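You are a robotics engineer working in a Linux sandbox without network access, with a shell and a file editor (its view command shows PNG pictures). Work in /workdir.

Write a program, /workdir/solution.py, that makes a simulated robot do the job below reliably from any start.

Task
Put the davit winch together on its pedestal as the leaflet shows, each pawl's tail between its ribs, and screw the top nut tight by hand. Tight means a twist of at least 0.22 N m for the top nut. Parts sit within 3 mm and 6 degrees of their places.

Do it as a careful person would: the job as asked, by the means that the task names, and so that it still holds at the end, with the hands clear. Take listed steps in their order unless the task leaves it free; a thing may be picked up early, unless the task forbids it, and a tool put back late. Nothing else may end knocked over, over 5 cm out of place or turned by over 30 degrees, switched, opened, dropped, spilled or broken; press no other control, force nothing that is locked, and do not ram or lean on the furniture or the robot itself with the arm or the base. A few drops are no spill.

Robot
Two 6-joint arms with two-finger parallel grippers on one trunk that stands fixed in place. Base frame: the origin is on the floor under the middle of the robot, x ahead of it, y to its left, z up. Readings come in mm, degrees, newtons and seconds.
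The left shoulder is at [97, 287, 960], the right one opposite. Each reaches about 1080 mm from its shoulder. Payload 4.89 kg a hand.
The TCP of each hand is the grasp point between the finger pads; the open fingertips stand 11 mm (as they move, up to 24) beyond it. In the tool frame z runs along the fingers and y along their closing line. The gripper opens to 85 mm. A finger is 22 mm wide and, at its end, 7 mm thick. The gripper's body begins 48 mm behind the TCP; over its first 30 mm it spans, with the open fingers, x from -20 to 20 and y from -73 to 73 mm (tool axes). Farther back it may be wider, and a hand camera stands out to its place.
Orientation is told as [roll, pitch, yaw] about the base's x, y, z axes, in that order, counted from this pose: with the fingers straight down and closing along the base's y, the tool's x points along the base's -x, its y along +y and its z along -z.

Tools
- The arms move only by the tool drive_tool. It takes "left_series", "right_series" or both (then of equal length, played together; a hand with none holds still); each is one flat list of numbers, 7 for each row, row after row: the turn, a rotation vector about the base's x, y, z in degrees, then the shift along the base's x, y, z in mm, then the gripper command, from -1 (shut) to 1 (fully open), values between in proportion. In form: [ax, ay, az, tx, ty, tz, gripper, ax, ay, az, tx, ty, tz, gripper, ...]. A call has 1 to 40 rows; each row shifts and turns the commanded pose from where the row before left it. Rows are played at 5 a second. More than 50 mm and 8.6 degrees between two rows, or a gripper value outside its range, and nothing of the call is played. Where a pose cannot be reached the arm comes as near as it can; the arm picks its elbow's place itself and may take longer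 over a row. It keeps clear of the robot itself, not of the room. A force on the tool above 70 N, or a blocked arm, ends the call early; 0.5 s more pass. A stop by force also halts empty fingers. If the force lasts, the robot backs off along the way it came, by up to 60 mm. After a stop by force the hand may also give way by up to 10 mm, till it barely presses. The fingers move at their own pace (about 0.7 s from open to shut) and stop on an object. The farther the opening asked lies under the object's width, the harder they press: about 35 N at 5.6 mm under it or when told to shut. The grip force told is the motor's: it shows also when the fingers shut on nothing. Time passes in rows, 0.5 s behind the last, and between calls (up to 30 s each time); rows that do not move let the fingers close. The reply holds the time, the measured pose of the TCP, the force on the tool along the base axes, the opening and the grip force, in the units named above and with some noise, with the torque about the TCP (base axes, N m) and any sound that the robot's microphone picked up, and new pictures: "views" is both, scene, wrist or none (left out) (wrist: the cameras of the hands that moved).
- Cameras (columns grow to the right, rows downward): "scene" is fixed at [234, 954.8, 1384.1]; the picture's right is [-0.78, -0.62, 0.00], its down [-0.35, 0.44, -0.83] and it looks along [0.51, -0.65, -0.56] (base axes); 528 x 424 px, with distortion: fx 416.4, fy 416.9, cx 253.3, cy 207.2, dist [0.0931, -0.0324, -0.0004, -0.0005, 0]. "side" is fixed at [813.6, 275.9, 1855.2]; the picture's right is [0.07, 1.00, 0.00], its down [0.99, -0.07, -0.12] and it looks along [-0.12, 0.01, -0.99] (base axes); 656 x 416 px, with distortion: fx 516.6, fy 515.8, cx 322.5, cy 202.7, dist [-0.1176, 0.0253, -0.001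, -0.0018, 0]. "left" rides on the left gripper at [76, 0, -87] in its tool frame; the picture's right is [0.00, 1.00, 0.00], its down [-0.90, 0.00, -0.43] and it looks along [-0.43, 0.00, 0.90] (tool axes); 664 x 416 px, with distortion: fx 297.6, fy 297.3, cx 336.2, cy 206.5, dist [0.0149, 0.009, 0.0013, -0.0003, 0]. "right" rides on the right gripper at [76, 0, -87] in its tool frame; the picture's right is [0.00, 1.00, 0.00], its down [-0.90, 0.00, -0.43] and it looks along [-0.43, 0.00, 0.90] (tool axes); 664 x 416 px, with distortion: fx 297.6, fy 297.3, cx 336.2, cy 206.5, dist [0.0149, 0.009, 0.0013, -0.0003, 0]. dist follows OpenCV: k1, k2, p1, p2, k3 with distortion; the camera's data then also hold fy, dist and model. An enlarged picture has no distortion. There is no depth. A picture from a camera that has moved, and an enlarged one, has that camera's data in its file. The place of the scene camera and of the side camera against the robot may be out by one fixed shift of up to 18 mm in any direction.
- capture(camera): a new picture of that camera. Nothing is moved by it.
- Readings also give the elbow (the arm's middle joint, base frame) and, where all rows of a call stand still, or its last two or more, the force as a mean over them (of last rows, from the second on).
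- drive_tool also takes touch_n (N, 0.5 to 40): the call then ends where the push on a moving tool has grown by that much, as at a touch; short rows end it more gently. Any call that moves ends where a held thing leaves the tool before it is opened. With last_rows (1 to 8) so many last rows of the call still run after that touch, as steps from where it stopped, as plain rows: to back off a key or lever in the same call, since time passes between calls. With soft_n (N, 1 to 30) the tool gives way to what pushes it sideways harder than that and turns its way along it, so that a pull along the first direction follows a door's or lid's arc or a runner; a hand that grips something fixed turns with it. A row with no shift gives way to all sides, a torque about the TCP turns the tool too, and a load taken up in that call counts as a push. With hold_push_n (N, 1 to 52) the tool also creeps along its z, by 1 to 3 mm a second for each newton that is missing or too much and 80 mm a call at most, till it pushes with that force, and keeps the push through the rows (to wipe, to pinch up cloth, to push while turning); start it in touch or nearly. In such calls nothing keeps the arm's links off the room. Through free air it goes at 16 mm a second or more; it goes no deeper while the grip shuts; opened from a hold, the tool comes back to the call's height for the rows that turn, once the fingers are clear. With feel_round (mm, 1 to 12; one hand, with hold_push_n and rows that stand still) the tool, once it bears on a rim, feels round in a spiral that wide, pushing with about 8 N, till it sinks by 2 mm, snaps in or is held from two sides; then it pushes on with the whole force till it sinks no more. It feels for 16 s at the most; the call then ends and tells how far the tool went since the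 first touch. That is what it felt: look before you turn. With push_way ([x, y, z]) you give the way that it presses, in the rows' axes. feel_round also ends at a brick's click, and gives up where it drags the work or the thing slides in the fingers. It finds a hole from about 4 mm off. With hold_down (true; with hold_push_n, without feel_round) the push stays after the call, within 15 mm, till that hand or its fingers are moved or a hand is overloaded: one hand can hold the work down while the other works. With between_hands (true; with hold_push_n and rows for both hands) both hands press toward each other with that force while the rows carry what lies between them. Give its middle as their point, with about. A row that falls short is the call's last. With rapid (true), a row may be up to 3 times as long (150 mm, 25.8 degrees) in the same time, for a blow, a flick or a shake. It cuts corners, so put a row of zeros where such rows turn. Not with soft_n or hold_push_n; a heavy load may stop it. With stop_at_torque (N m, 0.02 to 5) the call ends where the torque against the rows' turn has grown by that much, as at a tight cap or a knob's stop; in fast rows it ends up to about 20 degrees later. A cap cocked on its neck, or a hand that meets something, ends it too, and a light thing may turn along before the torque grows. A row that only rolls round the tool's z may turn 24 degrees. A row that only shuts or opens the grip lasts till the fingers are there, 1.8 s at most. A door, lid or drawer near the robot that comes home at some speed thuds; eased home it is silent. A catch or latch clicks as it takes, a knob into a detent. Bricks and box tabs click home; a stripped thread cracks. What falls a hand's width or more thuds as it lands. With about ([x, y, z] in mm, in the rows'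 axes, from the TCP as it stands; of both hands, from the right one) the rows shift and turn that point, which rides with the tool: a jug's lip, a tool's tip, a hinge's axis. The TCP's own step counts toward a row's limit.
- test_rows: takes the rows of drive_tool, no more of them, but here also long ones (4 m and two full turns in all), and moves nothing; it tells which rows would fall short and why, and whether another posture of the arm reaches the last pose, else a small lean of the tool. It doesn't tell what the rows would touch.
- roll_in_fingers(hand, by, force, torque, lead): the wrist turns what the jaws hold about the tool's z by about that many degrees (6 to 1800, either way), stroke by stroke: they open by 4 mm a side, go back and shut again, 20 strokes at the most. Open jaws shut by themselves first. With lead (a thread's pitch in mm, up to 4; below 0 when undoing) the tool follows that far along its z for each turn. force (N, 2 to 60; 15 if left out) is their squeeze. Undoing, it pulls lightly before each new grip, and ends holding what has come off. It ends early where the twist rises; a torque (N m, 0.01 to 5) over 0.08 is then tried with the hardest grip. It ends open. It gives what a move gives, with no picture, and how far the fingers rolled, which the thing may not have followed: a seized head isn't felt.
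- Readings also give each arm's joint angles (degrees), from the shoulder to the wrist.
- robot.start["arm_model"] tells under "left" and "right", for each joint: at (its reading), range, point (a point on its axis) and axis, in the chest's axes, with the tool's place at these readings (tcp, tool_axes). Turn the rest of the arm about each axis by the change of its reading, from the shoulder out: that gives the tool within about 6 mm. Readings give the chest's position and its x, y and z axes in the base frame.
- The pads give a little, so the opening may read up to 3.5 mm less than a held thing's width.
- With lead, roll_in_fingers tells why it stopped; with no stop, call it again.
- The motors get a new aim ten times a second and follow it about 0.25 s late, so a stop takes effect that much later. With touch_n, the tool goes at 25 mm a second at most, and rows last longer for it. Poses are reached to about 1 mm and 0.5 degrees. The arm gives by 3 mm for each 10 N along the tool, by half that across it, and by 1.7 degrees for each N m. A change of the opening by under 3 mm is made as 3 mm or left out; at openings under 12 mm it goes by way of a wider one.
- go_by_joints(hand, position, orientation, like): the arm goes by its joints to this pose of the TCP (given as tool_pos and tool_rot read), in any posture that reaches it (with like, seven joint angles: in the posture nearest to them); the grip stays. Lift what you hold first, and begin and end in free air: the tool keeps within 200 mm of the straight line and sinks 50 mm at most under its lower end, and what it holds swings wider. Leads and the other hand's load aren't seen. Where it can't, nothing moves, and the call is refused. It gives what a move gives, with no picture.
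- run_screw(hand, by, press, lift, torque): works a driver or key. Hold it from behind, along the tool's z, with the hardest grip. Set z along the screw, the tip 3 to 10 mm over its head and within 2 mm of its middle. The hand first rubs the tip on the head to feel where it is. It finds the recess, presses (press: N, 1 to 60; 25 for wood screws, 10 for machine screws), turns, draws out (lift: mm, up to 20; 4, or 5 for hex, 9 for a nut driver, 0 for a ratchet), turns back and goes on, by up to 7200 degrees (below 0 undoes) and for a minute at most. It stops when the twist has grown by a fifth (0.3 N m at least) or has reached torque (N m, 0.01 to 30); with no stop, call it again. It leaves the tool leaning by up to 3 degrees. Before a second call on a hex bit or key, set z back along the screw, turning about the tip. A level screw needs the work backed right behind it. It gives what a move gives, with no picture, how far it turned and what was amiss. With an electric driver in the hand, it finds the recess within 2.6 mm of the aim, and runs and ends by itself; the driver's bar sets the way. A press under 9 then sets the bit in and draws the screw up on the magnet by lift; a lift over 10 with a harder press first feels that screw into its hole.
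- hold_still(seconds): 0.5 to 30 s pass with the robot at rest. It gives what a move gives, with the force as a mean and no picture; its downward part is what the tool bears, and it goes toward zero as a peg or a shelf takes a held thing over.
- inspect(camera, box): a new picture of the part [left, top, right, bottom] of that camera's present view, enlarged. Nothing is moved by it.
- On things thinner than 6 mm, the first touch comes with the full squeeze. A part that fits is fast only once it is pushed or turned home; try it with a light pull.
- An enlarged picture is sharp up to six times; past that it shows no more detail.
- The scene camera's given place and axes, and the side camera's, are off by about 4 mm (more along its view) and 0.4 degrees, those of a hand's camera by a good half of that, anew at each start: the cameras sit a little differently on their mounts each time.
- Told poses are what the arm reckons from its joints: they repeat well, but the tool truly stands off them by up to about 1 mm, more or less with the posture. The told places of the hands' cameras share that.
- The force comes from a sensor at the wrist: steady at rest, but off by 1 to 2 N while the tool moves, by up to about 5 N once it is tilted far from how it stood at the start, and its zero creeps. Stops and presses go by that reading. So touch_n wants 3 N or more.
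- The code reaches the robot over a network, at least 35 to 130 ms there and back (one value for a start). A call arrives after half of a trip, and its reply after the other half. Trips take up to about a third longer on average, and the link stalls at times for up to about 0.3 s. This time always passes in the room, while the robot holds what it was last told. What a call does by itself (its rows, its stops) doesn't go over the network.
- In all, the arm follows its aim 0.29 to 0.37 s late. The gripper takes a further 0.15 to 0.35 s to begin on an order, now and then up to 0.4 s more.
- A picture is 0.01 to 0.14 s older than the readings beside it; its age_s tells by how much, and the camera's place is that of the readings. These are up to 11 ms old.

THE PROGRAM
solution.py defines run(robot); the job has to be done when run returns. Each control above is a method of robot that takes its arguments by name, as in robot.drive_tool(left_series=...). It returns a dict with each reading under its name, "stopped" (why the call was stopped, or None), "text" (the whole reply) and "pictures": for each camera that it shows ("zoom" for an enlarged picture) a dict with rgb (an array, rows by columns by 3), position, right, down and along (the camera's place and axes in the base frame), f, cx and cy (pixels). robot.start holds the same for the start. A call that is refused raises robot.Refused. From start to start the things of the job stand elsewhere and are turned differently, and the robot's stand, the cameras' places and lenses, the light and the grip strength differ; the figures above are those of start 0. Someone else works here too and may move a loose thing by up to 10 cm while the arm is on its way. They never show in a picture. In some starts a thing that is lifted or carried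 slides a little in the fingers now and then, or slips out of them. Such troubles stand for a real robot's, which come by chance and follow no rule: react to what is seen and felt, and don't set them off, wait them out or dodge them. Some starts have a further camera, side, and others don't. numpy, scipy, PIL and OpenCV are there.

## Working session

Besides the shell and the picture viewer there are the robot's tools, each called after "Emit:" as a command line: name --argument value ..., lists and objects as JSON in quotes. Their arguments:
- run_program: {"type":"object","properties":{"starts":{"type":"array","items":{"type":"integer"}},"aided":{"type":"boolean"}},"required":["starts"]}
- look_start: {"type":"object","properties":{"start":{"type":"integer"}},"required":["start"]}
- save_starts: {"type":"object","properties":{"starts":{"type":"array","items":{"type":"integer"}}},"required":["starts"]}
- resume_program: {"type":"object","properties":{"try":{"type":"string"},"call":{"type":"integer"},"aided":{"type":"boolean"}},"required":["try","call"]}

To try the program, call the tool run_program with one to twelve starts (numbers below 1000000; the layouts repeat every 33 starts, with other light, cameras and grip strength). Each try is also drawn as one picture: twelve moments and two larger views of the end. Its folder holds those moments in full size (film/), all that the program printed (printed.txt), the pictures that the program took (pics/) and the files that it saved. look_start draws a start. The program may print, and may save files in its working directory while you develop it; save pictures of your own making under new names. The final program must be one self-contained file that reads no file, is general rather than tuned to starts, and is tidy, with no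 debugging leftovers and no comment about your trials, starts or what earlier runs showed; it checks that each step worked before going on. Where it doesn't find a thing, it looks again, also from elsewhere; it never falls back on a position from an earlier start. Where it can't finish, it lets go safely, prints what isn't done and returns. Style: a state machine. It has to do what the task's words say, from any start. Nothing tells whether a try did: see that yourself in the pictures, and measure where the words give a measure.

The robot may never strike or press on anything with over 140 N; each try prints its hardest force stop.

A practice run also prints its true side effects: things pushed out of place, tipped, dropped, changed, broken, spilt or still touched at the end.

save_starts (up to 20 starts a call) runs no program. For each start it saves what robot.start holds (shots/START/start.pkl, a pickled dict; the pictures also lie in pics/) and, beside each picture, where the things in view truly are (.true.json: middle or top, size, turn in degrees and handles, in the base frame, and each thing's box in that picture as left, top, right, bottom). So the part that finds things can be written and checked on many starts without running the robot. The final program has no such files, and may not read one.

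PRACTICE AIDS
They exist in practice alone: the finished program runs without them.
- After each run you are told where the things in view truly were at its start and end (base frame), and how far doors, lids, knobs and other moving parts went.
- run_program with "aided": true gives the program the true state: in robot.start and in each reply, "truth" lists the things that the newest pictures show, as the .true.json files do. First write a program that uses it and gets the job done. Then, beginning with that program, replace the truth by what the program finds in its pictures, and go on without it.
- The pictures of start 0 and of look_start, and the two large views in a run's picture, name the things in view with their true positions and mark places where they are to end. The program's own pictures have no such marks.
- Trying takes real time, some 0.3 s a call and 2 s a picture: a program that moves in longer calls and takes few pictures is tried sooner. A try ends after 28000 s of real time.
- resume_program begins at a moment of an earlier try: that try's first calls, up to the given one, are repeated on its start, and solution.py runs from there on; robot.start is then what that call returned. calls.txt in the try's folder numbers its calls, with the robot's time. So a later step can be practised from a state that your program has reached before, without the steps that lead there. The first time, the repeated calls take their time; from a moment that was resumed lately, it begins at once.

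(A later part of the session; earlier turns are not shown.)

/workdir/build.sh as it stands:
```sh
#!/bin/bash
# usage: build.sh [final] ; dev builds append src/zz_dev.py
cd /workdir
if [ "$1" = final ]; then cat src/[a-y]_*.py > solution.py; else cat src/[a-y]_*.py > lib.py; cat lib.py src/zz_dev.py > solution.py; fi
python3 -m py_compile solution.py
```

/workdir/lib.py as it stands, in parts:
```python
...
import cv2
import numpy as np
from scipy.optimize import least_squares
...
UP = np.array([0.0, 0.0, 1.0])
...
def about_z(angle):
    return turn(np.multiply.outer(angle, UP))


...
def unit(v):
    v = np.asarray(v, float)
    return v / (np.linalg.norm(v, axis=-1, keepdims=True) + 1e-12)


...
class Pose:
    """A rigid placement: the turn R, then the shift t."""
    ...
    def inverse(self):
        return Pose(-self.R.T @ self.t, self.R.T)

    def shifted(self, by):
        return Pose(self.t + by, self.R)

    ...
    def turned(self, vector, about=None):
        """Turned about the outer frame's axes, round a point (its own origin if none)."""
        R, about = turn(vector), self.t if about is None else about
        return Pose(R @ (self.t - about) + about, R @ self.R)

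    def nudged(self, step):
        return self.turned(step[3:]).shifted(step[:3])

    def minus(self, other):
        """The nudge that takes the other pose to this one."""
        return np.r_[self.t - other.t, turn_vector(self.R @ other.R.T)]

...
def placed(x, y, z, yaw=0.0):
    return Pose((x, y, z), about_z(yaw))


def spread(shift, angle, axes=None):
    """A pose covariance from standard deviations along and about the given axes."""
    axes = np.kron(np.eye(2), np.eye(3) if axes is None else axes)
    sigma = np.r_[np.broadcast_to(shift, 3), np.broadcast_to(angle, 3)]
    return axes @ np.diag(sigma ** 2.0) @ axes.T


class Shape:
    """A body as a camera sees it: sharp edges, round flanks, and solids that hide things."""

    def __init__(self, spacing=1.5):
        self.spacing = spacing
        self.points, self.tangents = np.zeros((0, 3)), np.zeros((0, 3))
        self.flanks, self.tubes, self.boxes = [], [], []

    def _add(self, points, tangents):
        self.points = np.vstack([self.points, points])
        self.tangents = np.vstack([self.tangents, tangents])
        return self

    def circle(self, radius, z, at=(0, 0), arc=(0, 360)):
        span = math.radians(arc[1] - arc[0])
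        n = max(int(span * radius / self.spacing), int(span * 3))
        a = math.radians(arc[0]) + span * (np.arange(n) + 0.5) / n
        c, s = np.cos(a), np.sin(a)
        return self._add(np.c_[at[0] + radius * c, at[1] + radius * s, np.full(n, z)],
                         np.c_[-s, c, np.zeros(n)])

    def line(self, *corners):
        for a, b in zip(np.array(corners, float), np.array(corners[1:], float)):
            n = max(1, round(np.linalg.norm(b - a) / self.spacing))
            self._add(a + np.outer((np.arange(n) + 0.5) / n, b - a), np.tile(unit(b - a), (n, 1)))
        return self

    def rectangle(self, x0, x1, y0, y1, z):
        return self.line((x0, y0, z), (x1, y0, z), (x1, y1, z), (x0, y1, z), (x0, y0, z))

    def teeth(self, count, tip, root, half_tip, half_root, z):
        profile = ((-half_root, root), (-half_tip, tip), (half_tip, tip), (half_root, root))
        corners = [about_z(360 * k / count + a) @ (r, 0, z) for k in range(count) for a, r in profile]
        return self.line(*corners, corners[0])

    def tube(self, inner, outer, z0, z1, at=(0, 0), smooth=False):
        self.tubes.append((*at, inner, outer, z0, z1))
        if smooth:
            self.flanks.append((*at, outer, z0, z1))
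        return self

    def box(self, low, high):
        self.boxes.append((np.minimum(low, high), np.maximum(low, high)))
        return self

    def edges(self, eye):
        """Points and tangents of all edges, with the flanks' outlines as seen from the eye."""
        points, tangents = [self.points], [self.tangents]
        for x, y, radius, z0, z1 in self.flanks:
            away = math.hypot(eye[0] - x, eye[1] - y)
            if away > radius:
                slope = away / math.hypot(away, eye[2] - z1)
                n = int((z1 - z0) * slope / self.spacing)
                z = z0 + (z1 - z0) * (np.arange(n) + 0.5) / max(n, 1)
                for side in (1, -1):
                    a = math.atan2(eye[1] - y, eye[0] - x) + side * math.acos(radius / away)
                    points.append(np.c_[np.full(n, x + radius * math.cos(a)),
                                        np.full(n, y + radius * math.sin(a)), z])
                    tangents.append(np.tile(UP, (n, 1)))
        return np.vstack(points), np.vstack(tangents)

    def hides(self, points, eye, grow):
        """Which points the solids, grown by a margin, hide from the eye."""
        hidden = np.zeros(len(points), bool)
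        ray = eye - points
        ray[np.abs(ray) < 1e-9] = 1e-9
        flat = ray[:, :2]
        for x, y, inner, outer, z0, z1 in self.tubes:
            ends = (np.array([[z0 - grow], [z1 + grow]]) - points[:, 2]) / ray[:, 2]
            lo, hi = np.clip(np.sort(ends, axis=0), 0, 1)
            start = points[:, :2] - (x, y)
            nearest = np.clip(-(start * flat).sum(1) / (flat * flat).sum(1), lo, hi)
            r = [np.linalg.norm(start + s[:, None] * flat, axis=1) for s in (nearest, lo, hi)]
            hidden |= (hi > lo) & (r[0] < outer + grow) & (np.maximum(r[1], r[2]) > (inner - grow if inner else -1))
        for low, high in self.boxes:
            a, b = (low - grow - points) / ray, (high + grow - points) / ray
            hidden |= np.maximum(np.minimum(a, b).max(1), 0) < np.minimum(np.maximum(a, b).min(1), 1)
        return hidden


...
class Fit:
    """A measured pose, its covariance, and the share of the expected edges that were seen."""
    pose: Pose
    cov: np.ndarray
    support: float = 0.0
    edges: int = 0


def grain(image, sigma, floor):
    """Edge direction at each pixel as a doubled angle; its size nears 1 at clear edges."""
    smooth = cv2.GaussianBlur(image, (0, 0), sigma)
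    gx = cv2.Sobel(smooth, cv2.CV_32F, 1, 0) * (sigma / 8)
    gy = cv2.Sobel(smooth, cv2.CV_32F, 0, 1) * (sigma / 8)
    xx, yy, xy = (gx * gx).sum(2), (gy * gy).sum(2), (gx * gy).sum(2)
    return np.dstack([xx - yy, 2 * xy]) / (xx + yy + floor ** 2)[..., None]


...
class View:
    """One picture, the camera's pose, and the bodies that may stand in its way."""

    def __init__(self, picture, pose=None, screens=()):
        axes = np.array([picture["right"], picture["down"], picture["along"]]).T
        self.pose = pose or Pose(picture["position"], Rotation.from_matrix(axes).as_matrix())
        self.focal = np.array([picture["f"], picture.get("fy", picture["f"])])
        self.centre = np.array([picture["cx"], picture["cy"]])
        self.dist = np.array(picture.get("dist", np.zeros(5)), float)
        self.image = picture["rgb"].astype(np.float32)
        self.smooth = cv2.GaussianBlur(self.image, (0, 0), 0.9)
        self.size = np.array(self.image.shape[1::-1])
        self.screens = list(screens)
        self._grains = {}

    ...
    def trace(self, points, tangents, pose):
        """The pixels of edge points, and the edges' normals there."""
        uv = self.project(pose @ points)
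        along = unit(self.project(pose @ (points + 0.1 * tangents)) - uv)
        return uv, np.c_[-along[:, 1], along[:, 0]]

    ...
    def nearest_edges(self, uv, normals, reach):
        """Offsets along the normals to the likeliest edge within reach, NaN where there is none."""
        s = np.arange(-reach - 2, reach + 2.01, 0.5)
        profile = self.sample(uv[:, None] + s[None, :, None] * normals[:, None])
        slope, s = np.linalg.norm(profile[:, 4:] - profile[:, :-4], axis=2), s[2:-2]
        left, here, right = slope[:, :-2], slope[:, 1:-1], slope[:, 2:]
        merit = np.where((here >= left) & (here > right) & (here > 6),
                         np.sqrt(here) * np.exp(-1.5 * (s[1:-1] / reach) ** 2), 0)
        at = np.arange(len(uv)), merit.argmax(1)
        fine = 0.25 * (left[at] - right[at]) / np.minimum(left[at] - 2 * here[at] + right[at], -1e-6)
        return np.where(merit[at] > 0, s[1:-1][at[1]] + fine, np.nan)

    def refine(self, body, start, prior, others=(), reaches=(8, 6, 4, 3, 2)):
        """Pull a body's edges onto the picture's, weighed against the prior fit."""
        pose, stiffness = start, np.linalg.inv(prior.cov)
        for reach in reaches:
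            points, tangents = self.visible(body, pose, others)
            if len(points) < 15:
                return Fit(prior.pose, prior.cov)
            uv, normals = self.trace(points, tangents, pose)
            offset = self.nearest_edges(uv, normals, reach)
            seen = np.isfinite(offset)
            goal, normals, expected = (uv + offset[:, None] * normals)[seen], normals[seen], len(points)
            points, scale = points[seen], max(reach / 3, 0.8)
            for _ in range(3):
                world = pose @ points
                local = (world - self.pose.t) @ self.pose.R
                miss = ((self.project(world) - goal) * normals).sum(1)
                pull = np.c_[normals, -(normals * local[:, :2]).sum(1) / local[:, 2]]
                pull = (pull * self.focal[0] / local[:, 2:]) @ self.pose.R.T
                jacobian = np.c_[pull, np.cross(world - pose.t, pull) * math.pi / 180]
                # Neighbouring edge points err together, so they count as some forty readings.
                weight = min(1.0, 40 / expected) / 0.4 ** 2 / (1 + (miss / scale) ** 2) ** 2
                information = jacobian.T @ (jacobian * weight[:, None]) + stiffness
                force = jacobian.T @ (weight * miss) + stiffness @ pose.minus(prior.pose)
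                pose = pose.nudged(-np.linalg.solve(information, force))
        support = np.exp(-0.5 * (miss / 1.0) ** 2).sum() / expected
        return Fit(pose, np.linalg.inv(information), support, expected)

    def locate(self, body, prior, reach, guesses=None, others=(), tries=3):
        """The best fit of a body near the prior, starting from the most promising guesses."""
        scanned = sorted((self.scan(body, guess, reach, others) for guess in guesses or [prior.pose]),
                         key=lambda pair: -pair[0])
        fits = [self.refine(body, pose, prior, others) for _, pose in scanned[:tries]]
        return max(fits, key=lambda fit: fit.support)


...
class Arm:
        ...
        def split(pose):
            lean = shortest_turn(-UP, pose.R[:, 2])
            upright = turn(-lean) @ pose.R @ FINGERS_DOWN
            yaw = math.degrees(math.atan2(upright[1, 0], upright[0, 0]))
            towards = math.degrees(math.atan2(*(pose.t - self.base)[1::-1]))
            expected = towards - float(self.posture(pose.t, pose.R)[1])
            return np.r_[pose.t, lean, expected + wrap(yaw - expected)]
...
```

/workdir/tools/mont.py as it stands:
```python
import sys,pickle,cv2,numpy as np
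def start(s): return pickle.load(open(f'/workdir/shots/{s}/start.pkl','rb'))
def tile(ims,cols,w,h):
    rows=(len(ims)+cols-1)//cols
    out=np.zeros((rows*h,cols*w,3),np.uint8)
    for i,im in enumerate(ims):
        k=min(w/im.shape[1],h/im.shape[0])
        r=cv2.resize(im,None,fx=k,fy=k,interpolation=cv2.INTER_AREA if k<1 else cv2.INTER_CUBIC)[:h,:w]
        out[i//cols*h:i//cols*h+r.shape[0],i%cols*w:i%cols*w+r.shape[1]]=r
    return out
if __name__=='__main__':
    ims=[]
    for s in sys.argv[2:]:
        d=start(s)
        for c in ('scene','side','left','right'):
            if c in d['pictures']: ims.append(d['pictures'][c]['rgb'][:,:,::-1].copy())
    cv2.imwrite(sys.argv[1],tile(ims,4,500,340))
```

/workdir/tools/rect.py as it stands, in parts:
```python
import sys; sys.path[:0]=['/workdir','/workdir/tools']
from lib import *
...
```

View /workdir/v/r.png

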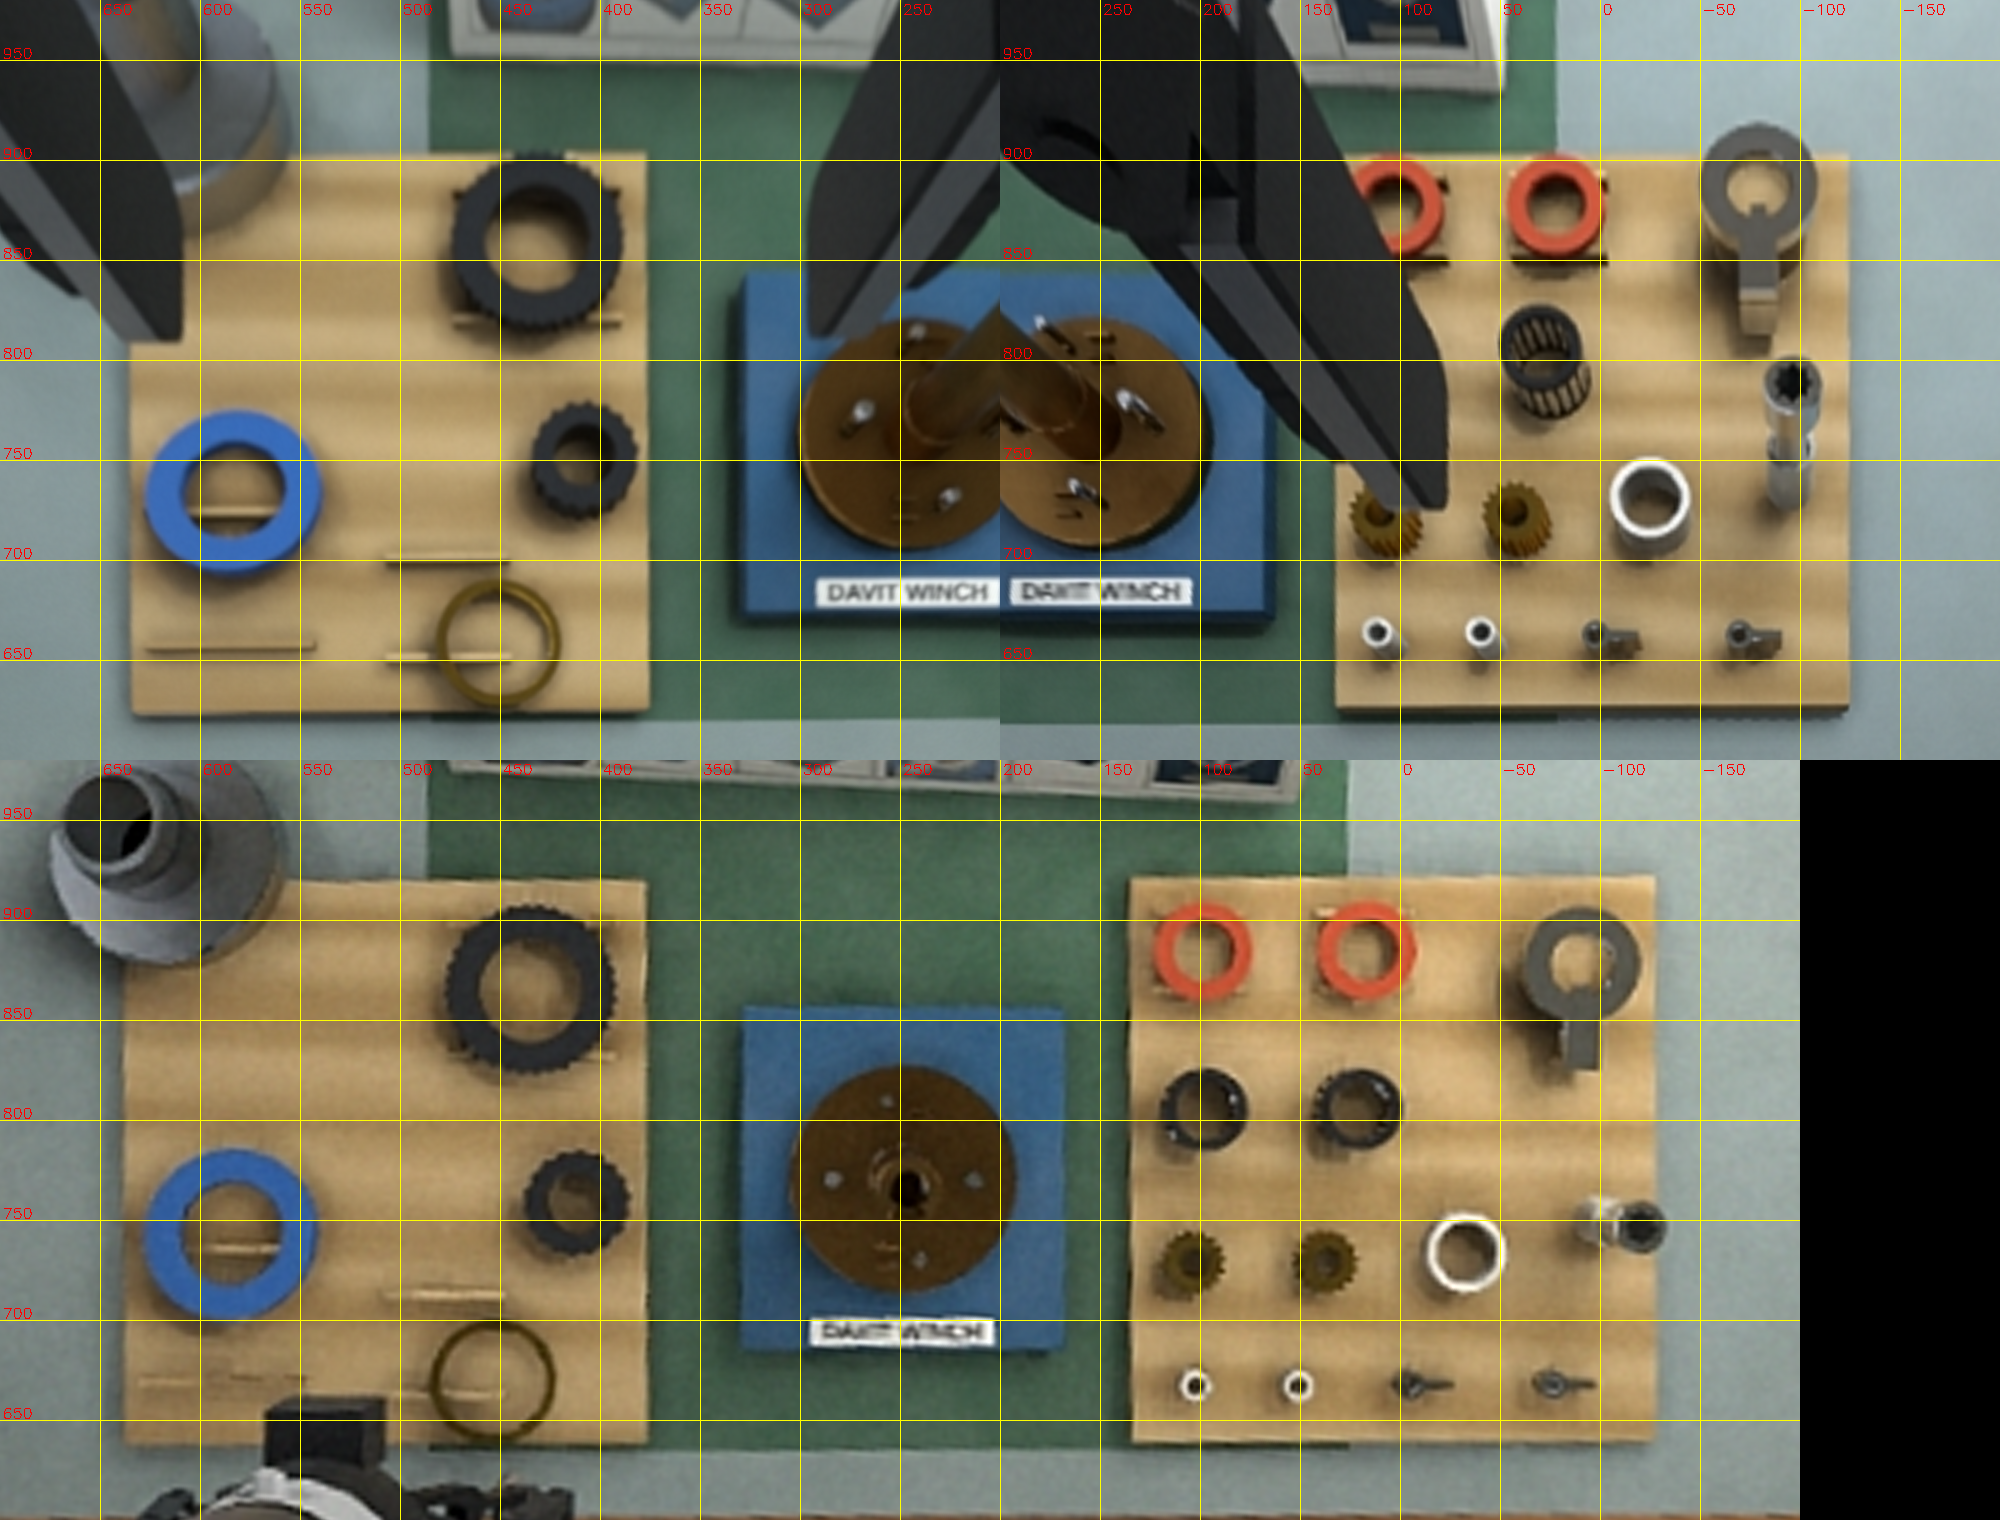

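```bash
cd /workdir
cat > src/b_parts.py <<'E'
# ------------------------------------------------------------- the winch, as the leaflet has it

FLANGE, COLUMN_TOP, DRUM_SEAT = 21.0, 138.0, 23.0
GEAR_PINS = ((0.0, 34.1), (0.0, -34.1))
PAWL_PINS = ((-38.1, -8.0), (38.1, 8.0))
BOARD, RAIL = 9.0, 16.0


@dataclass(frozen=True, eq=False)
class Kind:
    """A sort of part. Its origin is the middle of the underside of what the fingers hold."""
    name: str
    shape: Shape
    radius: float
    bore: float
    height: float
    colour: str
    rests_at: float = BOARD
    round: bool = True

    @property
    def body(self):
        return [(self.shape, Pose())]


def bored(bore, outer, height, chamfer=0.8, spacing=1.5):
    shape = Shape(spacing).tube(bore, outer, 0, height).circle(bore + chamfer, height).circle(bore, chamfer)
    return shape.circle(bore, height - chamfer) if chamfer else shape


def ring(name, outer, bore, height, colour, rests_at=BOARD):
    shape = bored(bore, outer, height, spacing=outer / 12).circle(outer, height).circle(outer, 0)
    return Kind(name, shape.flank(outer, 0, height), outer, bore, height, colour, rests_at)


def toothed(name, tip, root, bore, height, chamfer, colour, rests_at=BOARD):
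    shape = bored(bore, tip, height, chamfer, spacing=tip / 14)
    shape.circle(tip, height, share=0.3).circle(root, height, share=0.35).circle(tip, 0, share=0.3)
    return Kind(name, shape.flank(tip - 0.15, 0, height), tip, bore, height, colour, rests_at)


def pawl():
    shape = bored(3.45, 6.8, 13, spacing=0.7).flank(6.8, 0, 13).box((6, -1.9, 0), (20.9, 1.9, 13))
    for z in (0, 13):
        shape.circle(6.8, z, arc=(22, 338)).line((6.3, 2.5, z), (20.9, 1.7, z), (20.9, -1.7, z), (6.3, -2.5, z))
    for y in (1.7, -1.7):
        shape.line((20.9, y, 0), (20.9, y, 13))
    return Kind("pawl", shape, 6.8, 3.45, 13, "steel", round=False)


def feeder_arm():
    shape = Shape(2.0).tube(14.95, 28, 0, 6).box((27, -8.8, 0), (51, 8.8, 6)).box((10, -3.9, 0), (16, 3.9, 6))
    shape.box((45.5, -8.8, -16.5), (51, 8.8, 0)).flank(28, 0, 6)
    shape.circle(15.75, 6, arc=(16, 344)).circle(14.95, 5.2, arc=(16, 344)).circle(14.95, 0.8, arc=(16, 344))
    shape.circle(28, 6, arc=(19, 341)).circle(28, 0, arc=(19, 341))
    shape.line((26.6, 8.8, 6), (51, 8.8, 6), (51, -8.8, 6), (26.6, -8.8, 6))
    shape.line((14.5, 3.9, 6), (10, 3.9, 6), (10, -3.9, 6), (14.5, -3.9, 6))
    shape.line((51, 8.8, 6), (51, 8.8, -16.5), (51, -8.8, -16.5), (51, -8.8, 6))
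    return Kind("feeder arm", shape, 28, 14.95, 6, "steel", rests_at=29, round=False)


def shaft():
    shape = Shape(1.0).tube(0, 12.5, 0, 13).tube(0, 11.5, 0, 14).tube(0, 7.45, -50, 0)
    shape.circle(11.5, 14).circle(12.5, 13).circle(12.5, 0).flank(12.5, 0, 13).flank(7.45, -20, 0)
    return Kind("shaft", shape, 12.5, 0, 14, "steel", rests_at=59)


def drum():
    shape = Shape(3.0).tube(20.45, 25, -72, 20).tube(20.45, 29, -72, 0).tube(20.45, 56, -72, -49)
    shape.tube(20.45, 50, -49, -44.5).tube(20.45, 41, -44.5, -40.5)
    shape.circle(24, 21).circle(25, 20).circle(20.45, 21).circle(29, 0)
    shape.circle(56, -72).circle(56, -49).circle(54, -46)
    shape.flank(25, 0, 20).flank(29, -35, 0).flank(56, -72, -49)
    return Kind("drum", shape, 25, 20.45, 21, "steel", rests_at=BOARD + 72)


def pedestal():
    shape = Shape(4.0).box((-85, -80, 0), (85, 80, 12.8)).rectangle(-85, 85, -80, 80, 12.8)
    shape.rectangle(-82.55, -69.4, -45.4, 45.4, 12.8).tube(0, 56, 12.8, 20.4).circle(56, 20.4)
    shape.tube(0, 16.4, 20, 41.7).flank(14.5, 44, 120).tube(7.95, 14.5, 41.7, 136.8).tube(9, 13, 136, COLUMN_TOP)
    shape.spacing = 1.5
    shape.circle(16.4, 41.7).circle(14.5, 120, arc=(150, 210))
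    for radius, z in ((14.5, 136.8), (13, COLUMN_TOP), (9, COLUMN_TOP), (7.95, COLUMN_TOP - 1)):
        shape.circle(radius, z, arc=(-140, 140))
    for side in (1, -1):
        shape.line((-11.9, side * 8.3, 120), (-11.9, side * 8.3, 136))
    for pins, radius, top in ((GEAR_PINS, 4, 40.7), (PAWL_PINS, 3, 37.7)):
        for at in pins:
            shape.tube(0, radius, 20, top - 1, at).tube(0, radius - 1, 20, top, at)
            shape.circle(radius - 1, top, at).circle(radius, top - 1, at).flank(radius, 23, top - 2, at)
    for side, rib in itertools.product((1, -1), (32.8, 43.4)):
        shape.box((side * (rib - 1.5), -side * 3.5, 20), (side * (rib + 1.5), -side * 15.5, 25))
    return shape


def bench():
    """The two boards with their rails and stands, about the middle of the mat."""
    shape = Shape(5.0)
    for y in (-250, 250):
        shape.box((-140, y - 130, 0), (140, y + 130, BOARD)).rectangle(-140, 140, y - 130, y + 130, BOARD)
    for x, y, gap, half in ((-75, 330, 35, 42), (-90, 220, 24, 31), (90, 175, 35, 42),
                            (108, -155, 18, 24), (108, -235, 18, 24)):
        for rail in (x - gap, x + gap):
            shape.box((rail - 2.5, y - half, 0), (rail + 2.5, y + half, RAIL))
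    return shape.tube(0, 24, 0, 29, (100, -335)).tube(0, 11.5, 0, 37, (-25, -350))


def leaflet():
    """A generous wedge round the leaflet, which leans back behind the mat."""
    shape = Shape()
    for step in range(14):
        shape.box((160 + 8 * step, -235, 0), (400, 235, 20 * step + 20))
    return shape


BUSH = ring("bush", 7, 4.45, 16, "white")
SPACER = ring("spacer", 19, 14.95, 16, "white")
BEARING = ring("bearing", 20, 14.95, 20, "dark")
WASHER = ring("washer", 24, 14.95, 4, "red", RAIL)
STRIPPER = ring("stripper ring", 31, 25.5, 5, "brass", RAIL)
UPPER_JAW = ring("upper jaw", 42, 25.5, 7, "blue", RAIL)
GEAR = toothed("gear", 15.4, 13.2, 7.45, 13, 0, "brass")
LOWER_JAW = toothed("lower jaw", 42, 40.5, 25.5, 8, 0.8, "dark", RAIL)
NUT = toothed("top nut", 26.1, 24.6, 15, 16, 0, "dark")
PAWL, FEEDER, SHAFT, DRUM = pawl(), feeder_arm(), shaft(), drum()
PEDESTAL, BENCH, LEAFLET = pedestal(), bench(), leaflet()


@dataclass(frozen=True, eq=False)
class Step:
    """A part's seat on the pedestal, and how far above it the part first meets its guide."""
    kind: Kind
    seat: Pose
    travel: float


def stacked(kind, z, mouth, yaw=0.0):
    return Step(kind, placed(0, 0, z, yaw), mouth - z)


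STEPS = [
    *(Step(BUSH, placed(*at, FLANGE), 19.7) for at in GEAR_PINS),
    *(Step(GEAR, placed(*at, FLANGE), 16.0) for at in GEAR_PINS),
    *(Step(PAWL, placed(*at, FLANGE, yaw), 16.7) for at, yaw in zip(PAWL_PINS, (90, -90))),
    stacked(WASHER, 42.2, COLUMN_TOP),
    stacked(BEARING, 46.2, COLUMN_TOP),
    stacked(SPACER, 66.2, COLUMN_TOP),
    stacked(BEARING, 82.2, COLUMN_TOP),
    stacked(DRUM, DRUM_SEAT + 72, COLUMN_TOP + 72),
    stacked(LOWER_JAW, 95, 116),
    stacked(STRIPPER, 103, 116),
    stacked(UPPER_JAW, 108, 116),
    stacked(WASHER, 116, COLUMN_TOP),
    stacked(FEEDER, 120, COLUMN_TOP, yaw=180),
    stacked(SHAFT, COLUMN_TOP, COLUMN_TOP + 50),
    stacked(NUT, COLUMN_TOP, COLUMN_TOP + 14),
]


E
python3 - <<'E'
import re
p='/workdir/src/a_geometry.py'; s=open(p).read()
old=s[s.index('class Shape:'):s.index('    def hides(self')]
new='''class Shape:
    """A body as a camera sees it: sharp edges, round flanks, and solids that hide things.

    Each row of edge data holds a point, its tangent and the share of that edge that is
    really there: the circle through a gear's tips is an edge only along the teeth.
    """

    def __init__(self, spacing=1.5):
        self.spacing = spacing
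        self.sharp = np.zeros((0, 7))
        self.flanks, self.tubes, self.boxes = [], [], []

    def _add(self, points, tangents, share=1.0):
        self.sharp = np.vstack([self.sharp, np.c_[points, tangents, np.full(len(points), share)]])
        return self

    def circle(self, radius, z, at=(0, 0), arc=(0, 360), share=1.0):
        span = math.radians(arc[1] - arc[0])
        n = max(int(span * radius / self.spacing), int(span * 3))
        a = math.radians(arc[0]) + span * (np.arange(n) + 0.5) / n
        c, s = np.cos(a), np.sin(a)
        return self._add(np.c_[at[0] + radius * c, at[1] + radius * s, np.full(n, z)],
                         np.c_[-s, c, np.zeros(n)], share)

    def line(self, *corners):
        for a, b in zip(np.array(corners, float), np.array(corners[1:], float)):
            n = max(1, round(np.linalg.norm(b - a) / self.spacing))
            self._add(a + np.outer((np.arange(n) + 0.5) / n, b - a), np.tile(unit(b - a), (n, 1)))
        return self

    def rectangle(self, x0, x1, y0, y1, z):
        return self.line((x0, y0, z), (x1, y0, z), (x1, y1, z), (x0, y1, z), (x0, y0, z))

    def flank(self, radius, z0, z1, at=(0, 0)):
        self.flanks.append((*at, radius, z0, z1, self.spacing))
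        return self

    def tube(self, inner, outer, z0, z1, at=(0, 0)):
        self.tubes.append((*at, inner, outer, z0, z1))
        return self

    def box(self, low, high):
        self.boxes.append((np.minimum(low, high), np.maximum(low, high)))
        return self

    def corners(self):
        """For each solid, points whose hull it fills."""
        rim = about_z(np.arange(0, 360, 10))[:, :, 0]
        return ([np.vstack([outer * rim + (x, y, z) for z in heights]) for x, y, _, outer, *heights in self.tubes]
                + [np.array(list(itertools.product(*zip(low, high))), float) for low, high in self.boxes])

    def edges(self, eye):
        """The data of all edges, with the flanks' outlines as seen from the eye."""
        rows = [self.sharp]
        for x, y, radius, z0, z1, spacing in self.flanks:
            away = math.hypot(eye[0] - x, eye[1] - y)
            n = int((z1 - z0) * away / math.hypot(away, eye[2] - z1) / spacing) if away > radius else 0
            for side in (1, -1) if n else ():
                a = math.atan2(eye[1] - y, eye[0] - x) + side * math.acos(radius / away)
                row = np.tile([x + radius * math.cos(a), y + radius * math.sin(a), 0, *UP, 1], (n, 1))
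                row[:, 2] = z0 + (z1 - z0) * (np.arange(n) + 0.5) / n
                rows.append(row)
        return np.vstack(rows)

'''
s=s.replace(old,new); open(p,'w').write(s)
E
cat > src/c_vision.py <<'E'
# -------------------------------------------------------------------------------- vision


@dataclass
class Fit:
    """A measured pose, its covariance, and the share of the expected edges that were seen."""
    pose: Pose
    cov: np.ndarray
    support: float = 0.0


def grain(image, sigma=0.9, floor=3.0):
    """Edge direction at each pixel as a doubled angle; its size nears 1 at clear edges."""
    smooth = cv2.GaussianBlur(image, (0, 0), sigma)
    gx = cv2.Sobel(smooth, cv2.CV_32F, 1, 0) * (sigma / 8)
    gy = cv2.Sobel(smooth, cv2.CV_32F, 0, 1) * (sigma / 8)
    xx, yy, xy = (gx * gx).sum(2), (gy * gy).sum(2), (gx * gy).sum(2)
    field_ = np.dstack([xx - yy, 2 * xy]) / (xx + yy + floor ** 2)[..., None]
    return cv2.GaussianBlur(field_, (0, 0), 0.8)


def doubled(normals):
    return np.c_[normals[:, 0] ** 2 - normals[:, 1] ** 2, 2 * normals[:, 0] * normals[:, 1]]


class View:
    """One picture, the camera's pose, and the bodies that may stand in its way."""

    def __init__(self, picture, pose=None, screens=()):
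        axes = np.array([picture["right"], picture["down"], picture["along"]]).T
        self.pose = pose or Pose(picture["position"], Rotation.from_matrix(axes).as_matrix())
        self.focal = np.array([picture["f"], picture.get("fy", picture["f"])])
        self.centre = np.array([picture["cx"], picture["cy"]])
        self.dist = np.array(picture.get("dist", np.zeros(5)), float)
        self.image = picture["rgb"].astype(np.float32)
        self.smooth = cv2.GaussianBlur(self.image, (0, 0), 0.9)
        self.size = np.array(self.image.shape[1::-1])
        self.screens = list(screens)
        self._grains = {}

    def project(self, points):
        local = (points - self.pose.t) @ self.pose.R
        uv = local[..., :2] / np.maximum(local[..., 2:], 1.0)
        if self.dist.any():
            r2 = np.minimum((uv * uv).sum(-1, keepdims=True), 2.0)
            uv = uv * (1 + r2 * (self.dist[0] + r2 * self.dist[1]))
        return uv * self.focal + self.centre

    def pixel_size(self, point):
        return float((point - self.pose.t) @ self.pose.R[:, 2]) / self.focal[0]

    def inside(self, uv, border=0):
        return ((uv >= border) & (uv <= self.size - 1 - border)).all(-1)

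    def sample(self, uv):
        uv = np.asarray(uv, np.float32)
        return cv2.remap(self.smooth, uv[..., 0], uv[..., 1], cv2.INTER_LINEAR,
                         borderMode=cv2.BORDER_REPLICATE)

    def shows(self, points, others=()):
        """Which points lie in the picture, clear of the screens and of the other bodies."""
        clear = self.inside(self.project(points), 3)
        for shape, pose in [*self.screens, *others]:
            back = pose.inverse()
            clear &= ~shape.hides(back @ points, back @ self.pose.t, 1.0)
        return clear

    def visible(self, body, pose, others=()):
        """The visible edge data of a body (a list of placed shapes), in the body's frame."""
        eye = pose.inverse() @ self.pose.t
        found = [(where, shape.edges(where.inverse() @ eye)) for shape, where in body]
        edges = np.vstack([np.c_[where @ e[:, :3], e[:, 3:6] @ where.R.T, e[:, 6]] for where, e in found])
        edges = edges[self.shows(pose @ edges[:, :3], others)]
        for shape, where in body:
            back = where.inverse()
            edges = edges[~shape.hides(back @ edges[:, :3], back @ eye, -0.3)]
        return edges

    def trace(self, edges, pose):
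        """The pixels of edge points, and the edges' normals there."""
        uv = self.project(pose @ edges[:, :3])
        along = unit(self.project(pose @ (edges[:, :3] + 0.1 * edges[:, 3:6])) - uv)
        return uv, np.c_[-along[:, 1], along[:, 0]]

    def scan(self, body, pose, reach, others=(), span=60):
        """Slide a body across the picture, shrunk till it spans so many pixels; its best score and pose."""
        edges = self.visible(body, pose, others)
        if len(edges) < 15:
            return -1.0, pose
        edges = edges[::max(1, len(edges) // 150)]
        uv, normals = self.trace(edges, pose)
        pixel = self.pixel_size(pose @ edges[:, :3].mean(0))
        step = int(np.clip(round(np.ptp(uv, axis=0).max() / span), 1, 6))
        n = min(int(reach / pixel / step) + 1, 100)
        if step not in self._grains:
            whole = self.image[:self.size[1] // step * step, :self.size[0] // step * step]
            small = cv2.resize(whole, None, fx=1 / step, fy=1 / step, interpolation=cv2.INTER_AREA)
            self._grains[step] = np.pad(grain(small), ((102, 102), (102, 102), (0, 0)))
        corner = np.rint((uv + 0.5) / step - 0.5).astype(int) + 102 - n
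        windows = sliding_window_view(self._grains[step], (2 * n + 1, 2 * n + 1), (0, 1))
        weights = (doubled(normals) * edges[:, 6:] / edges[:, 6].sum()).astype(np.float32)
        score = np.tensordot(weights, windows[corner[:, 1], corner[:, 0]], 2)
        _, best, _, (u, v) = cv2.minMaxLoc(score)
        return best, pose.shifted(self.pose.R[:, :2] @ (np.array([u - n, v - n]) * step * pixel))

    def nearest_edges(self, uv, normals, reach):
        """Offsets along the normals to the likeliest edge within reach, NaN where there is none."""
        s = np.arange(-reach - 2, reach + 2.01, 0.5)
        at = uv[:, None] + s[None, :, None] * normals[:, None]
        along = 1.5 * normals[:, None, ::-1] * (1, -1)
        profile = (self.sample(at - along) + self.sample(at) + self.sample(at + along)) / 3
        slope, s = np.linalg.norm(profile[:, 4:] - profile[:, :-4], axis=2), s[2:-2]
        left, here, right = slope[:, :-2], slope[:, 1:-1], slope[:, 2:]
        merit = np.where((here >= left) & (here > right) & (here > 6),
                         np.sqrt(here) * np.exp(-1.5 * (s[1:-1] / reach) ** 2), 0)
        at = np.arange(len(uv)), merit.argmax(1)
        fine = 0.25 * (left[at] - right[at]) / np.minimum(left[at] - 2 * here[at] + right[at], -1e-6)
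        return np.where(merit[at] > 0, s[1:-1][at[1]] + fine, np.nan)

    def refine(self, body, start, prior, others=(), reaches=(10, 8, 6, 4, 3, 2)):
        """Pull a body's edges onto the picture's, weighed against the prior fit."""
        pose, stiffness = start, np.linalg.inv(prior.cov)
        for reach in reaches:
            edges = self.visible(body, pose, others)
            if len(edges) < 15:
                return Fit(prior.pose, prior.cov)
            uv, normals = self.trace(edges, pose)
            offset = self.nearest_edges(uv, normals, reach)
            seen, expected = np.isfinite(offset), edges[:, 6].sum()
            goal, normals, edges = (uv + offset[:, None] * normals)[seen], normals[seen], edges[seen]
            for _ in range(3):
                world = pose @ edges[:, :3]
                local = (world - self.pose.t) @ self.pose.R
                miss = ((self.project(world) - goal) * normals).sum(1)
                pull = np.c_[normals, -(normals * local[:, :2]).sum(1) / local[:, 2]]
                pull = (pull * self.focal[0] / local[:, 2:]) @ self.pose.R.T
                jacobian = np.c_[pull, np.cross(world - pose.t, pull) * math.pi / 180]
                # Neighbouring edge points err together, so they count as some forty readings.
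                weight = min(1.0, 40 / expected) / 0.5 ** 2 / (1 + (miss / max(reach / 3, 0.8)) ** 2) ** 2
                information = jacobian.T @ (jacobian * weight[:, None]) + stiffness
                force = jacobian.T @ (weight * miss) + stiffness @ pose.minus(prior.pose)
                pose = pose.nudged(-np.linalg.solve(information, force))
        return Fit(pose, np.linalg.inv(information), np.exp(-0.5 * miss ** 2).sum() / expected)

    def locate(self, body, prior, reach, guesses=None, others=(), tries=4, span=60):
        """The best fit of a body near the prior, starting from the most promising guesses."""
        scanned = sorted((self.scan(body, guess, reach, others, span) for guess in guesses or [prior.pose]),
                         key=lambda pair: -pair[0])
        fits = [self.refine(body, pose, prior, others) for _, pose in scanned[:tries]]
        return max(fits, key=lambda fit: fit.support)


E
sed -i 's/^import numpy as np$/import numpy as np\nfrom numpy.lib.stride_tricks import sliding_window_view/' src/a_geometry.py
cat > tools/viz.py <<'E'
import sys; sys.path[:0]=['/workdir','/workdir/tools']
from lib import *
import pickle,glob,time,json
from mont import start,tile
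def draw(view,items,text=''):
    im=view.image.clip(0,255).astype(np.uint8)[:,:,::-1].copy()
    cols=[(0,255,0),(255,0,255),(0,255,255),(255,255,0)]
    for i,(body,pose,*others) in enumerate(items):
        e=view.visible(body,pose,*others)
        for u,v in view.project(pose@e[:,:3]): cv2.circle(im,(int(round(u*16)),int(round(v*16))),14,cols[i%4],-1,cv2.LINE_AA,4)
    for k,t in enumerate(text.split('\n')):
        cv2.putText(im,t,(4,18+20*k),0,0.6,(0,0,0),3); cv2.putText(im,t,(4,18+20*k),0,0.6,(0,255,255),1)
    return im
def load(f): return pickle.load(open(f,'rb'))
E
./build.sh; cat > tools/t2.py <<'E'
from viz import *
def tilts(pose,top,upto=42,step=8):
    out=[pose]
    for r in np.arange(step,upto+1,step):
        for a in np.linspace(0,360,int(2*np.pi*r/step),endpoint=False): out.append(pose.turned(about_z(a)@(r,0,0),pose@(0,0,top)))
    return out
d='/workdir/runs/008_start0/'; d6='/workdir/runs/006_start1/'
cases=[(d+'bu',BUSH,(660,105,734,0)),(d+'ge',GEAR,(720,105,734,0)),(d+'pw',PAWL,(660,0,734,-90)),(d+'rb',BEARING,(795,100,734,0)),(d+'sp',SPACER,(725,-27,734,0)),(d+'tw',WASHER,(873,100,741,0)),(d+'sh',SHAFT,(740,-95,784,0)),(d+'fa',FEEDER,(865,-80,754,180)),
(d6+'nut',NUT,(750,308,734,0)),(d6+'lj',LOWER_JAW,(855,330,741,0)),(d6+'sr',STRIPPER,(639,352,737,0)),(d6+'uj',UPPER_JAW,(674,473,740,0)),(d6+'dr',DRUM,(915,495,805,0))]
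ims=[]
for f,k,p in cases:
    for g in sorted(glob.glob(f+'?.pkl')):
        v=View(load(g)); P=placed(*p); t=time.time()
        fit=v.locate(k.body,Fit(P,spread(8,(20,20,10))),8,tilts(P,k.height))
        print(g[-7:],np.round(fit.pose.t,2),'tilt %.1f yaw %.1f sup %.2f'%(fit.pose.tilt,fit.pose.yaw,fit.support),np.round(np.sqrt(np.diag(fit.cov)),2),'%.2fs'%(time.time()-t))
        ims.append(draw(v,[(k.body,fit.pose)],g[-7:-4]+' %.2f'%fit.support))
cv2.imwrite('/workdir/v/t.png',tile(ims[:24],4,500,313)); cv2.imwrite('/workdir/v/t2.png',tile(ims[24:],4,500,313))
E
cd tools; python3 t2.py
```

```text
bu0.pkl [657.72 104.71 733.56] tilt 0.3 yaw -0.0 sup 0.92 [ 0.03  0.03  0.32  0.11  0.1  10.  ] 0.20s
bu1.pkl [659.73 105.4  732.02] tilt 0.3 yaw 0.1 sup 0.90 [ 0.17  0.07  0.21  0.12  0.15 10.  ] 0.17s
bu2.pkl [658.98 103.73 732.04] tilt 0.4 yaw 1.9 sup 0.92 [0.07 0.4  0.74 0.14 0.13 9.49] 0.18s
bu3.pkl [660.99 106.56 732.45] tilt 0.2 yaw 1.4 sup 0.91 [0.28 0.23 0.64 0.14 0.13 9.65] 0.17s
ge0.pkl [717.56 104.66 734.35] tilt 0.1 yaw 0.0 sup 0.95 [ 0.04  0.04  0.21  0.14  0.14 10.  ] 0.12s
ge1.pkl [719.26 105.58 732.43] tilt 0.1 yaw 2.0 sup 1.02 [0.39 0.14 0.49 0.14 0.13 8.37] 0.12s
ge2.pkl [719.16 103.15 732.76] tilt 0.1 yaw 0.2 sup 1.02 [0.04 0.15 0.26 0.12 0.15 9.99] 0.12s
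ge3.pkl [720.25 106.66 733.19] tilt 0.2 yaw -0.5 sup 0.93 [0.21 0.18 0.48 0.16 0.13 9.76] 0.12s
pw0.pkl [ 6.5803e+02 -3.1000e-01  7.3386e+02] tilt 0.2 yaw -90.1 sup 0.82 [0.03 0.04 0.4  0.21 0.11 0.08] 0.13s
pw1.pkl [6.5928e+02 4.1000e-01 7.3217e+02] tilt 0.1 yaw -89.8 sup 0.85 [0.14 0.06 0.18 0.18 0.16 0.18] 0.13s
pw2.pkl [659.12  -1.52 732.32] tilt 0.3 yaw -90.2 sup 0.78 [0.04 0.21 0.33 0.21 0.13 0.07] 0.14s
pw3.pkl [660.76   1.55 732.59] tilt 0.2 yaw -89.8 sup 0.85 [0.14 0.11 0.29 0.14 0.13 0.12] 0.13s
pw4.pkl [659.78   1.07 731.23] tilt 0.4 yaw -90.3 sup 0.83 [0.07 0.44 0.17 0.13 0.13 0.07] 0.17s
rb0.pkl [795. 100. 734.] tilt 0.0 yaw 0.0 sup 0.00 [ 8.  8.  8. 20. 20. 10.] 0.01s
rb1.pkl [795. 100. 734.] tilt 0.0 yaw 0.0 sup 0.00 [ 8.  8.  8. 20. 20. 10.] 0.04s
rb2.pkl [795. 100. 734.] tilt 0.0 yaw 0.0 sup 0.00 [ 8.  8.  8. 20. 20. 10.] 0.01s
rb3.pkl [795. 100. 734.] tilt 0.0 yaw 0.0 sup 0.00 [ 8.  8.  8. 20. 20. 10.] 0.01s
sp0.pkl [723.38 -27.09 733.44] tilt 0.4 yaw -0.5 sup 0.91 [0.04 0.06 0.49 0.17 0.16 9.96] 0.09s
sp1.pkl [724.57 -26.63 731.86] tilt 0.5 yaw -0.3 sup 0.91 [0.17 0.07 0.2  0.13 0.13 9.9 ] 0.08s
sp2.pkl [724.01 -28.35 732.22] tilt 0.5 yaw -1.0 sup 0.92 [0.07 0.39 0.7  0.13 0.15 8.99] 0.08s
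sp3.pkl [725.76 -25.71 732.64] tilt 0.2 yaw 1.7 sup 0.92 [0.55 0.45 1.23 0.14 0.15 6.16] 0.08s
sp4.pkl [724.28 -26.18 731.36] tilt 0.4 yaw 0.9 sup 0.92 [0.1  0.59 0.24 0.08 0.09 2.59] 0.08s
tw0.pkl [871.37 100.25 738.99] tilt 0.3 yaw 0.1 sup 0.90 [ 0.16  0.1   0.31  0.2   0.2  10.  ] 0.08s
tw1.pkl [872.09 100.42 739.87] tilt 0.4 yaw -2.5 sup 0.89 [1.74 0.66 2.23 0.16 0.16 6.96] 0.08s
tw2.pkl [871.79  98.95 738.91] tilt 0.5 yaw 0.0 sup 0.93 [ 0.04  0.14  0.24  0.2   0.21 10.  ] 0.08s
tw3.pkl [872.18 100.28 739.13] tilt 0.4 yaw -0.1 sup 0.93 [0.14 0.07 0.29 0.23 0.23 9.99] 0.08s
sh0.pkl [737.35 -94.35 783.  ] tilt 4.2 yaw 0.0 sup 0.91 [0.12 0.07 0.39 0.51 0.86 9.99] 0.13s
sh1.pkl [739.51 -94.45 781.8 ] tilt 0.5 yaw 2.0 sup 0.89 [1.01 0.46 1.4  0.23 0.28 6.79] 0.12s
sh2.pkl [739.03 -96.75 782.57] tilt 0.5 yaw -3.6 sup 0.84 [0.05 1.46 2.32 0.4  0.24 6.1 ] 0.13s
sh3.pkl [740.41 -93.33 782.99] tilt 0.2 yaw 4.3 sup 0.86 [0.89 0.92 2.41 0.33 0.35 7.65] 0.13s
sh4.pkl [739.46 -94.04 781.35] tilt 0.4 yaw -0.2 sup 0.84 [0.07 0.74 0.25 0.23 0.17 9.41] 0.12s
fa0.pkl [864.41 -79.83 752.19] tilt 20.5 yaw 178.8 sup 0.62 [0.15 0.07 0.48 0.57 1.04 0.28] 0.09s
fa1.pkl [864.86 -78.92 752.38] tilt 0.5 yaw -179.7 sup 0.90 [0.26 0.1  0.31 0.23 0.22 0.13] 0.09s
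fa2.pkl [864.12 -81.02 752.57] tilt 0.4 yaw -179.5 sup 0.89 [0.05 0.18 0.3  0.27 0.29 0.23] 0.09s
fa3.pkl [865.96 -78.77 752.85] tilt 0.3 yaw 179.6 sup 0.86 [0.15 0.12 0.29 0.3  0.28 0.16] 0.09s
fa4.pkl [864.45 -78.72 752.22] tilt 0.4 yaw 179.9 sup 0.94 [0.06 0.3  0.12 0.11 0.12 0.37] 0.09s
ut0.pkl [751.32 309.   736.55] tilt 0.4 yaw -0.0 sup 1.03 [ 0.04  0.05  0.21  0.2   0.21 10.  ] 0.08s
ut1.pkl [749.16 308.82 736.01] tilt 0.3 yaw 2.2 sup 1.11 [0.7  0.06 0.76 0.13 0.14 5.83] 0.08s
lj0.pkl [856.06 329.89 742.91] tilt 8.9 yaw -0.2 sup 0.63 [0.08 0.06 0.37 0.62 1.7  9.96] 0.08s
lj1.pkl [853.01 330.97 743.86] tilt 1.8 yaw -0.0 sup 0.64 [0.34 0.05 0.28 0.19 0.36 9.99] 0.08s
sr0.pkl [640.5  352.86 740.18] tilt 16.6 yaw 0.0 sup 0.91 [0.03 0.03 0.28 2.97 0.37 9.89] 0.08s
sr1.pkl [638.09 353.17 739.24] tilt 16.7 yaw 0.0 sup 0.91 [0.21 0.03 0.21 2.97 0.21 9.89] 0.08s
uj0.pkl [675.24 473.81 743.33] tilt 8.0 yaw -0.0 sup 0.83 [0.03 0.04 0.25 1.55 0.57 9.97] 0.07s
uj1.pkl [672.43 473.72 741.99] tilt 7.9 yaw 2.1 sup 0.93 [1.34 0.04 1.31 1.09 0.11 7.86] 0.07s
dr0.pkl [913.93 490.3  808.58] tilt 8.5 yaw 5.4 sup 0.81 [0.38 0.15 1.08 0.87 0.15 5.6 ] 0.14s
dr1.pkl [908.52 489.82 807.85] tilt 8.5 yaw 1.0 sup 0.75 [0.38 0.07 0.21 0.15 0.12 0.81] 0.15s
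```

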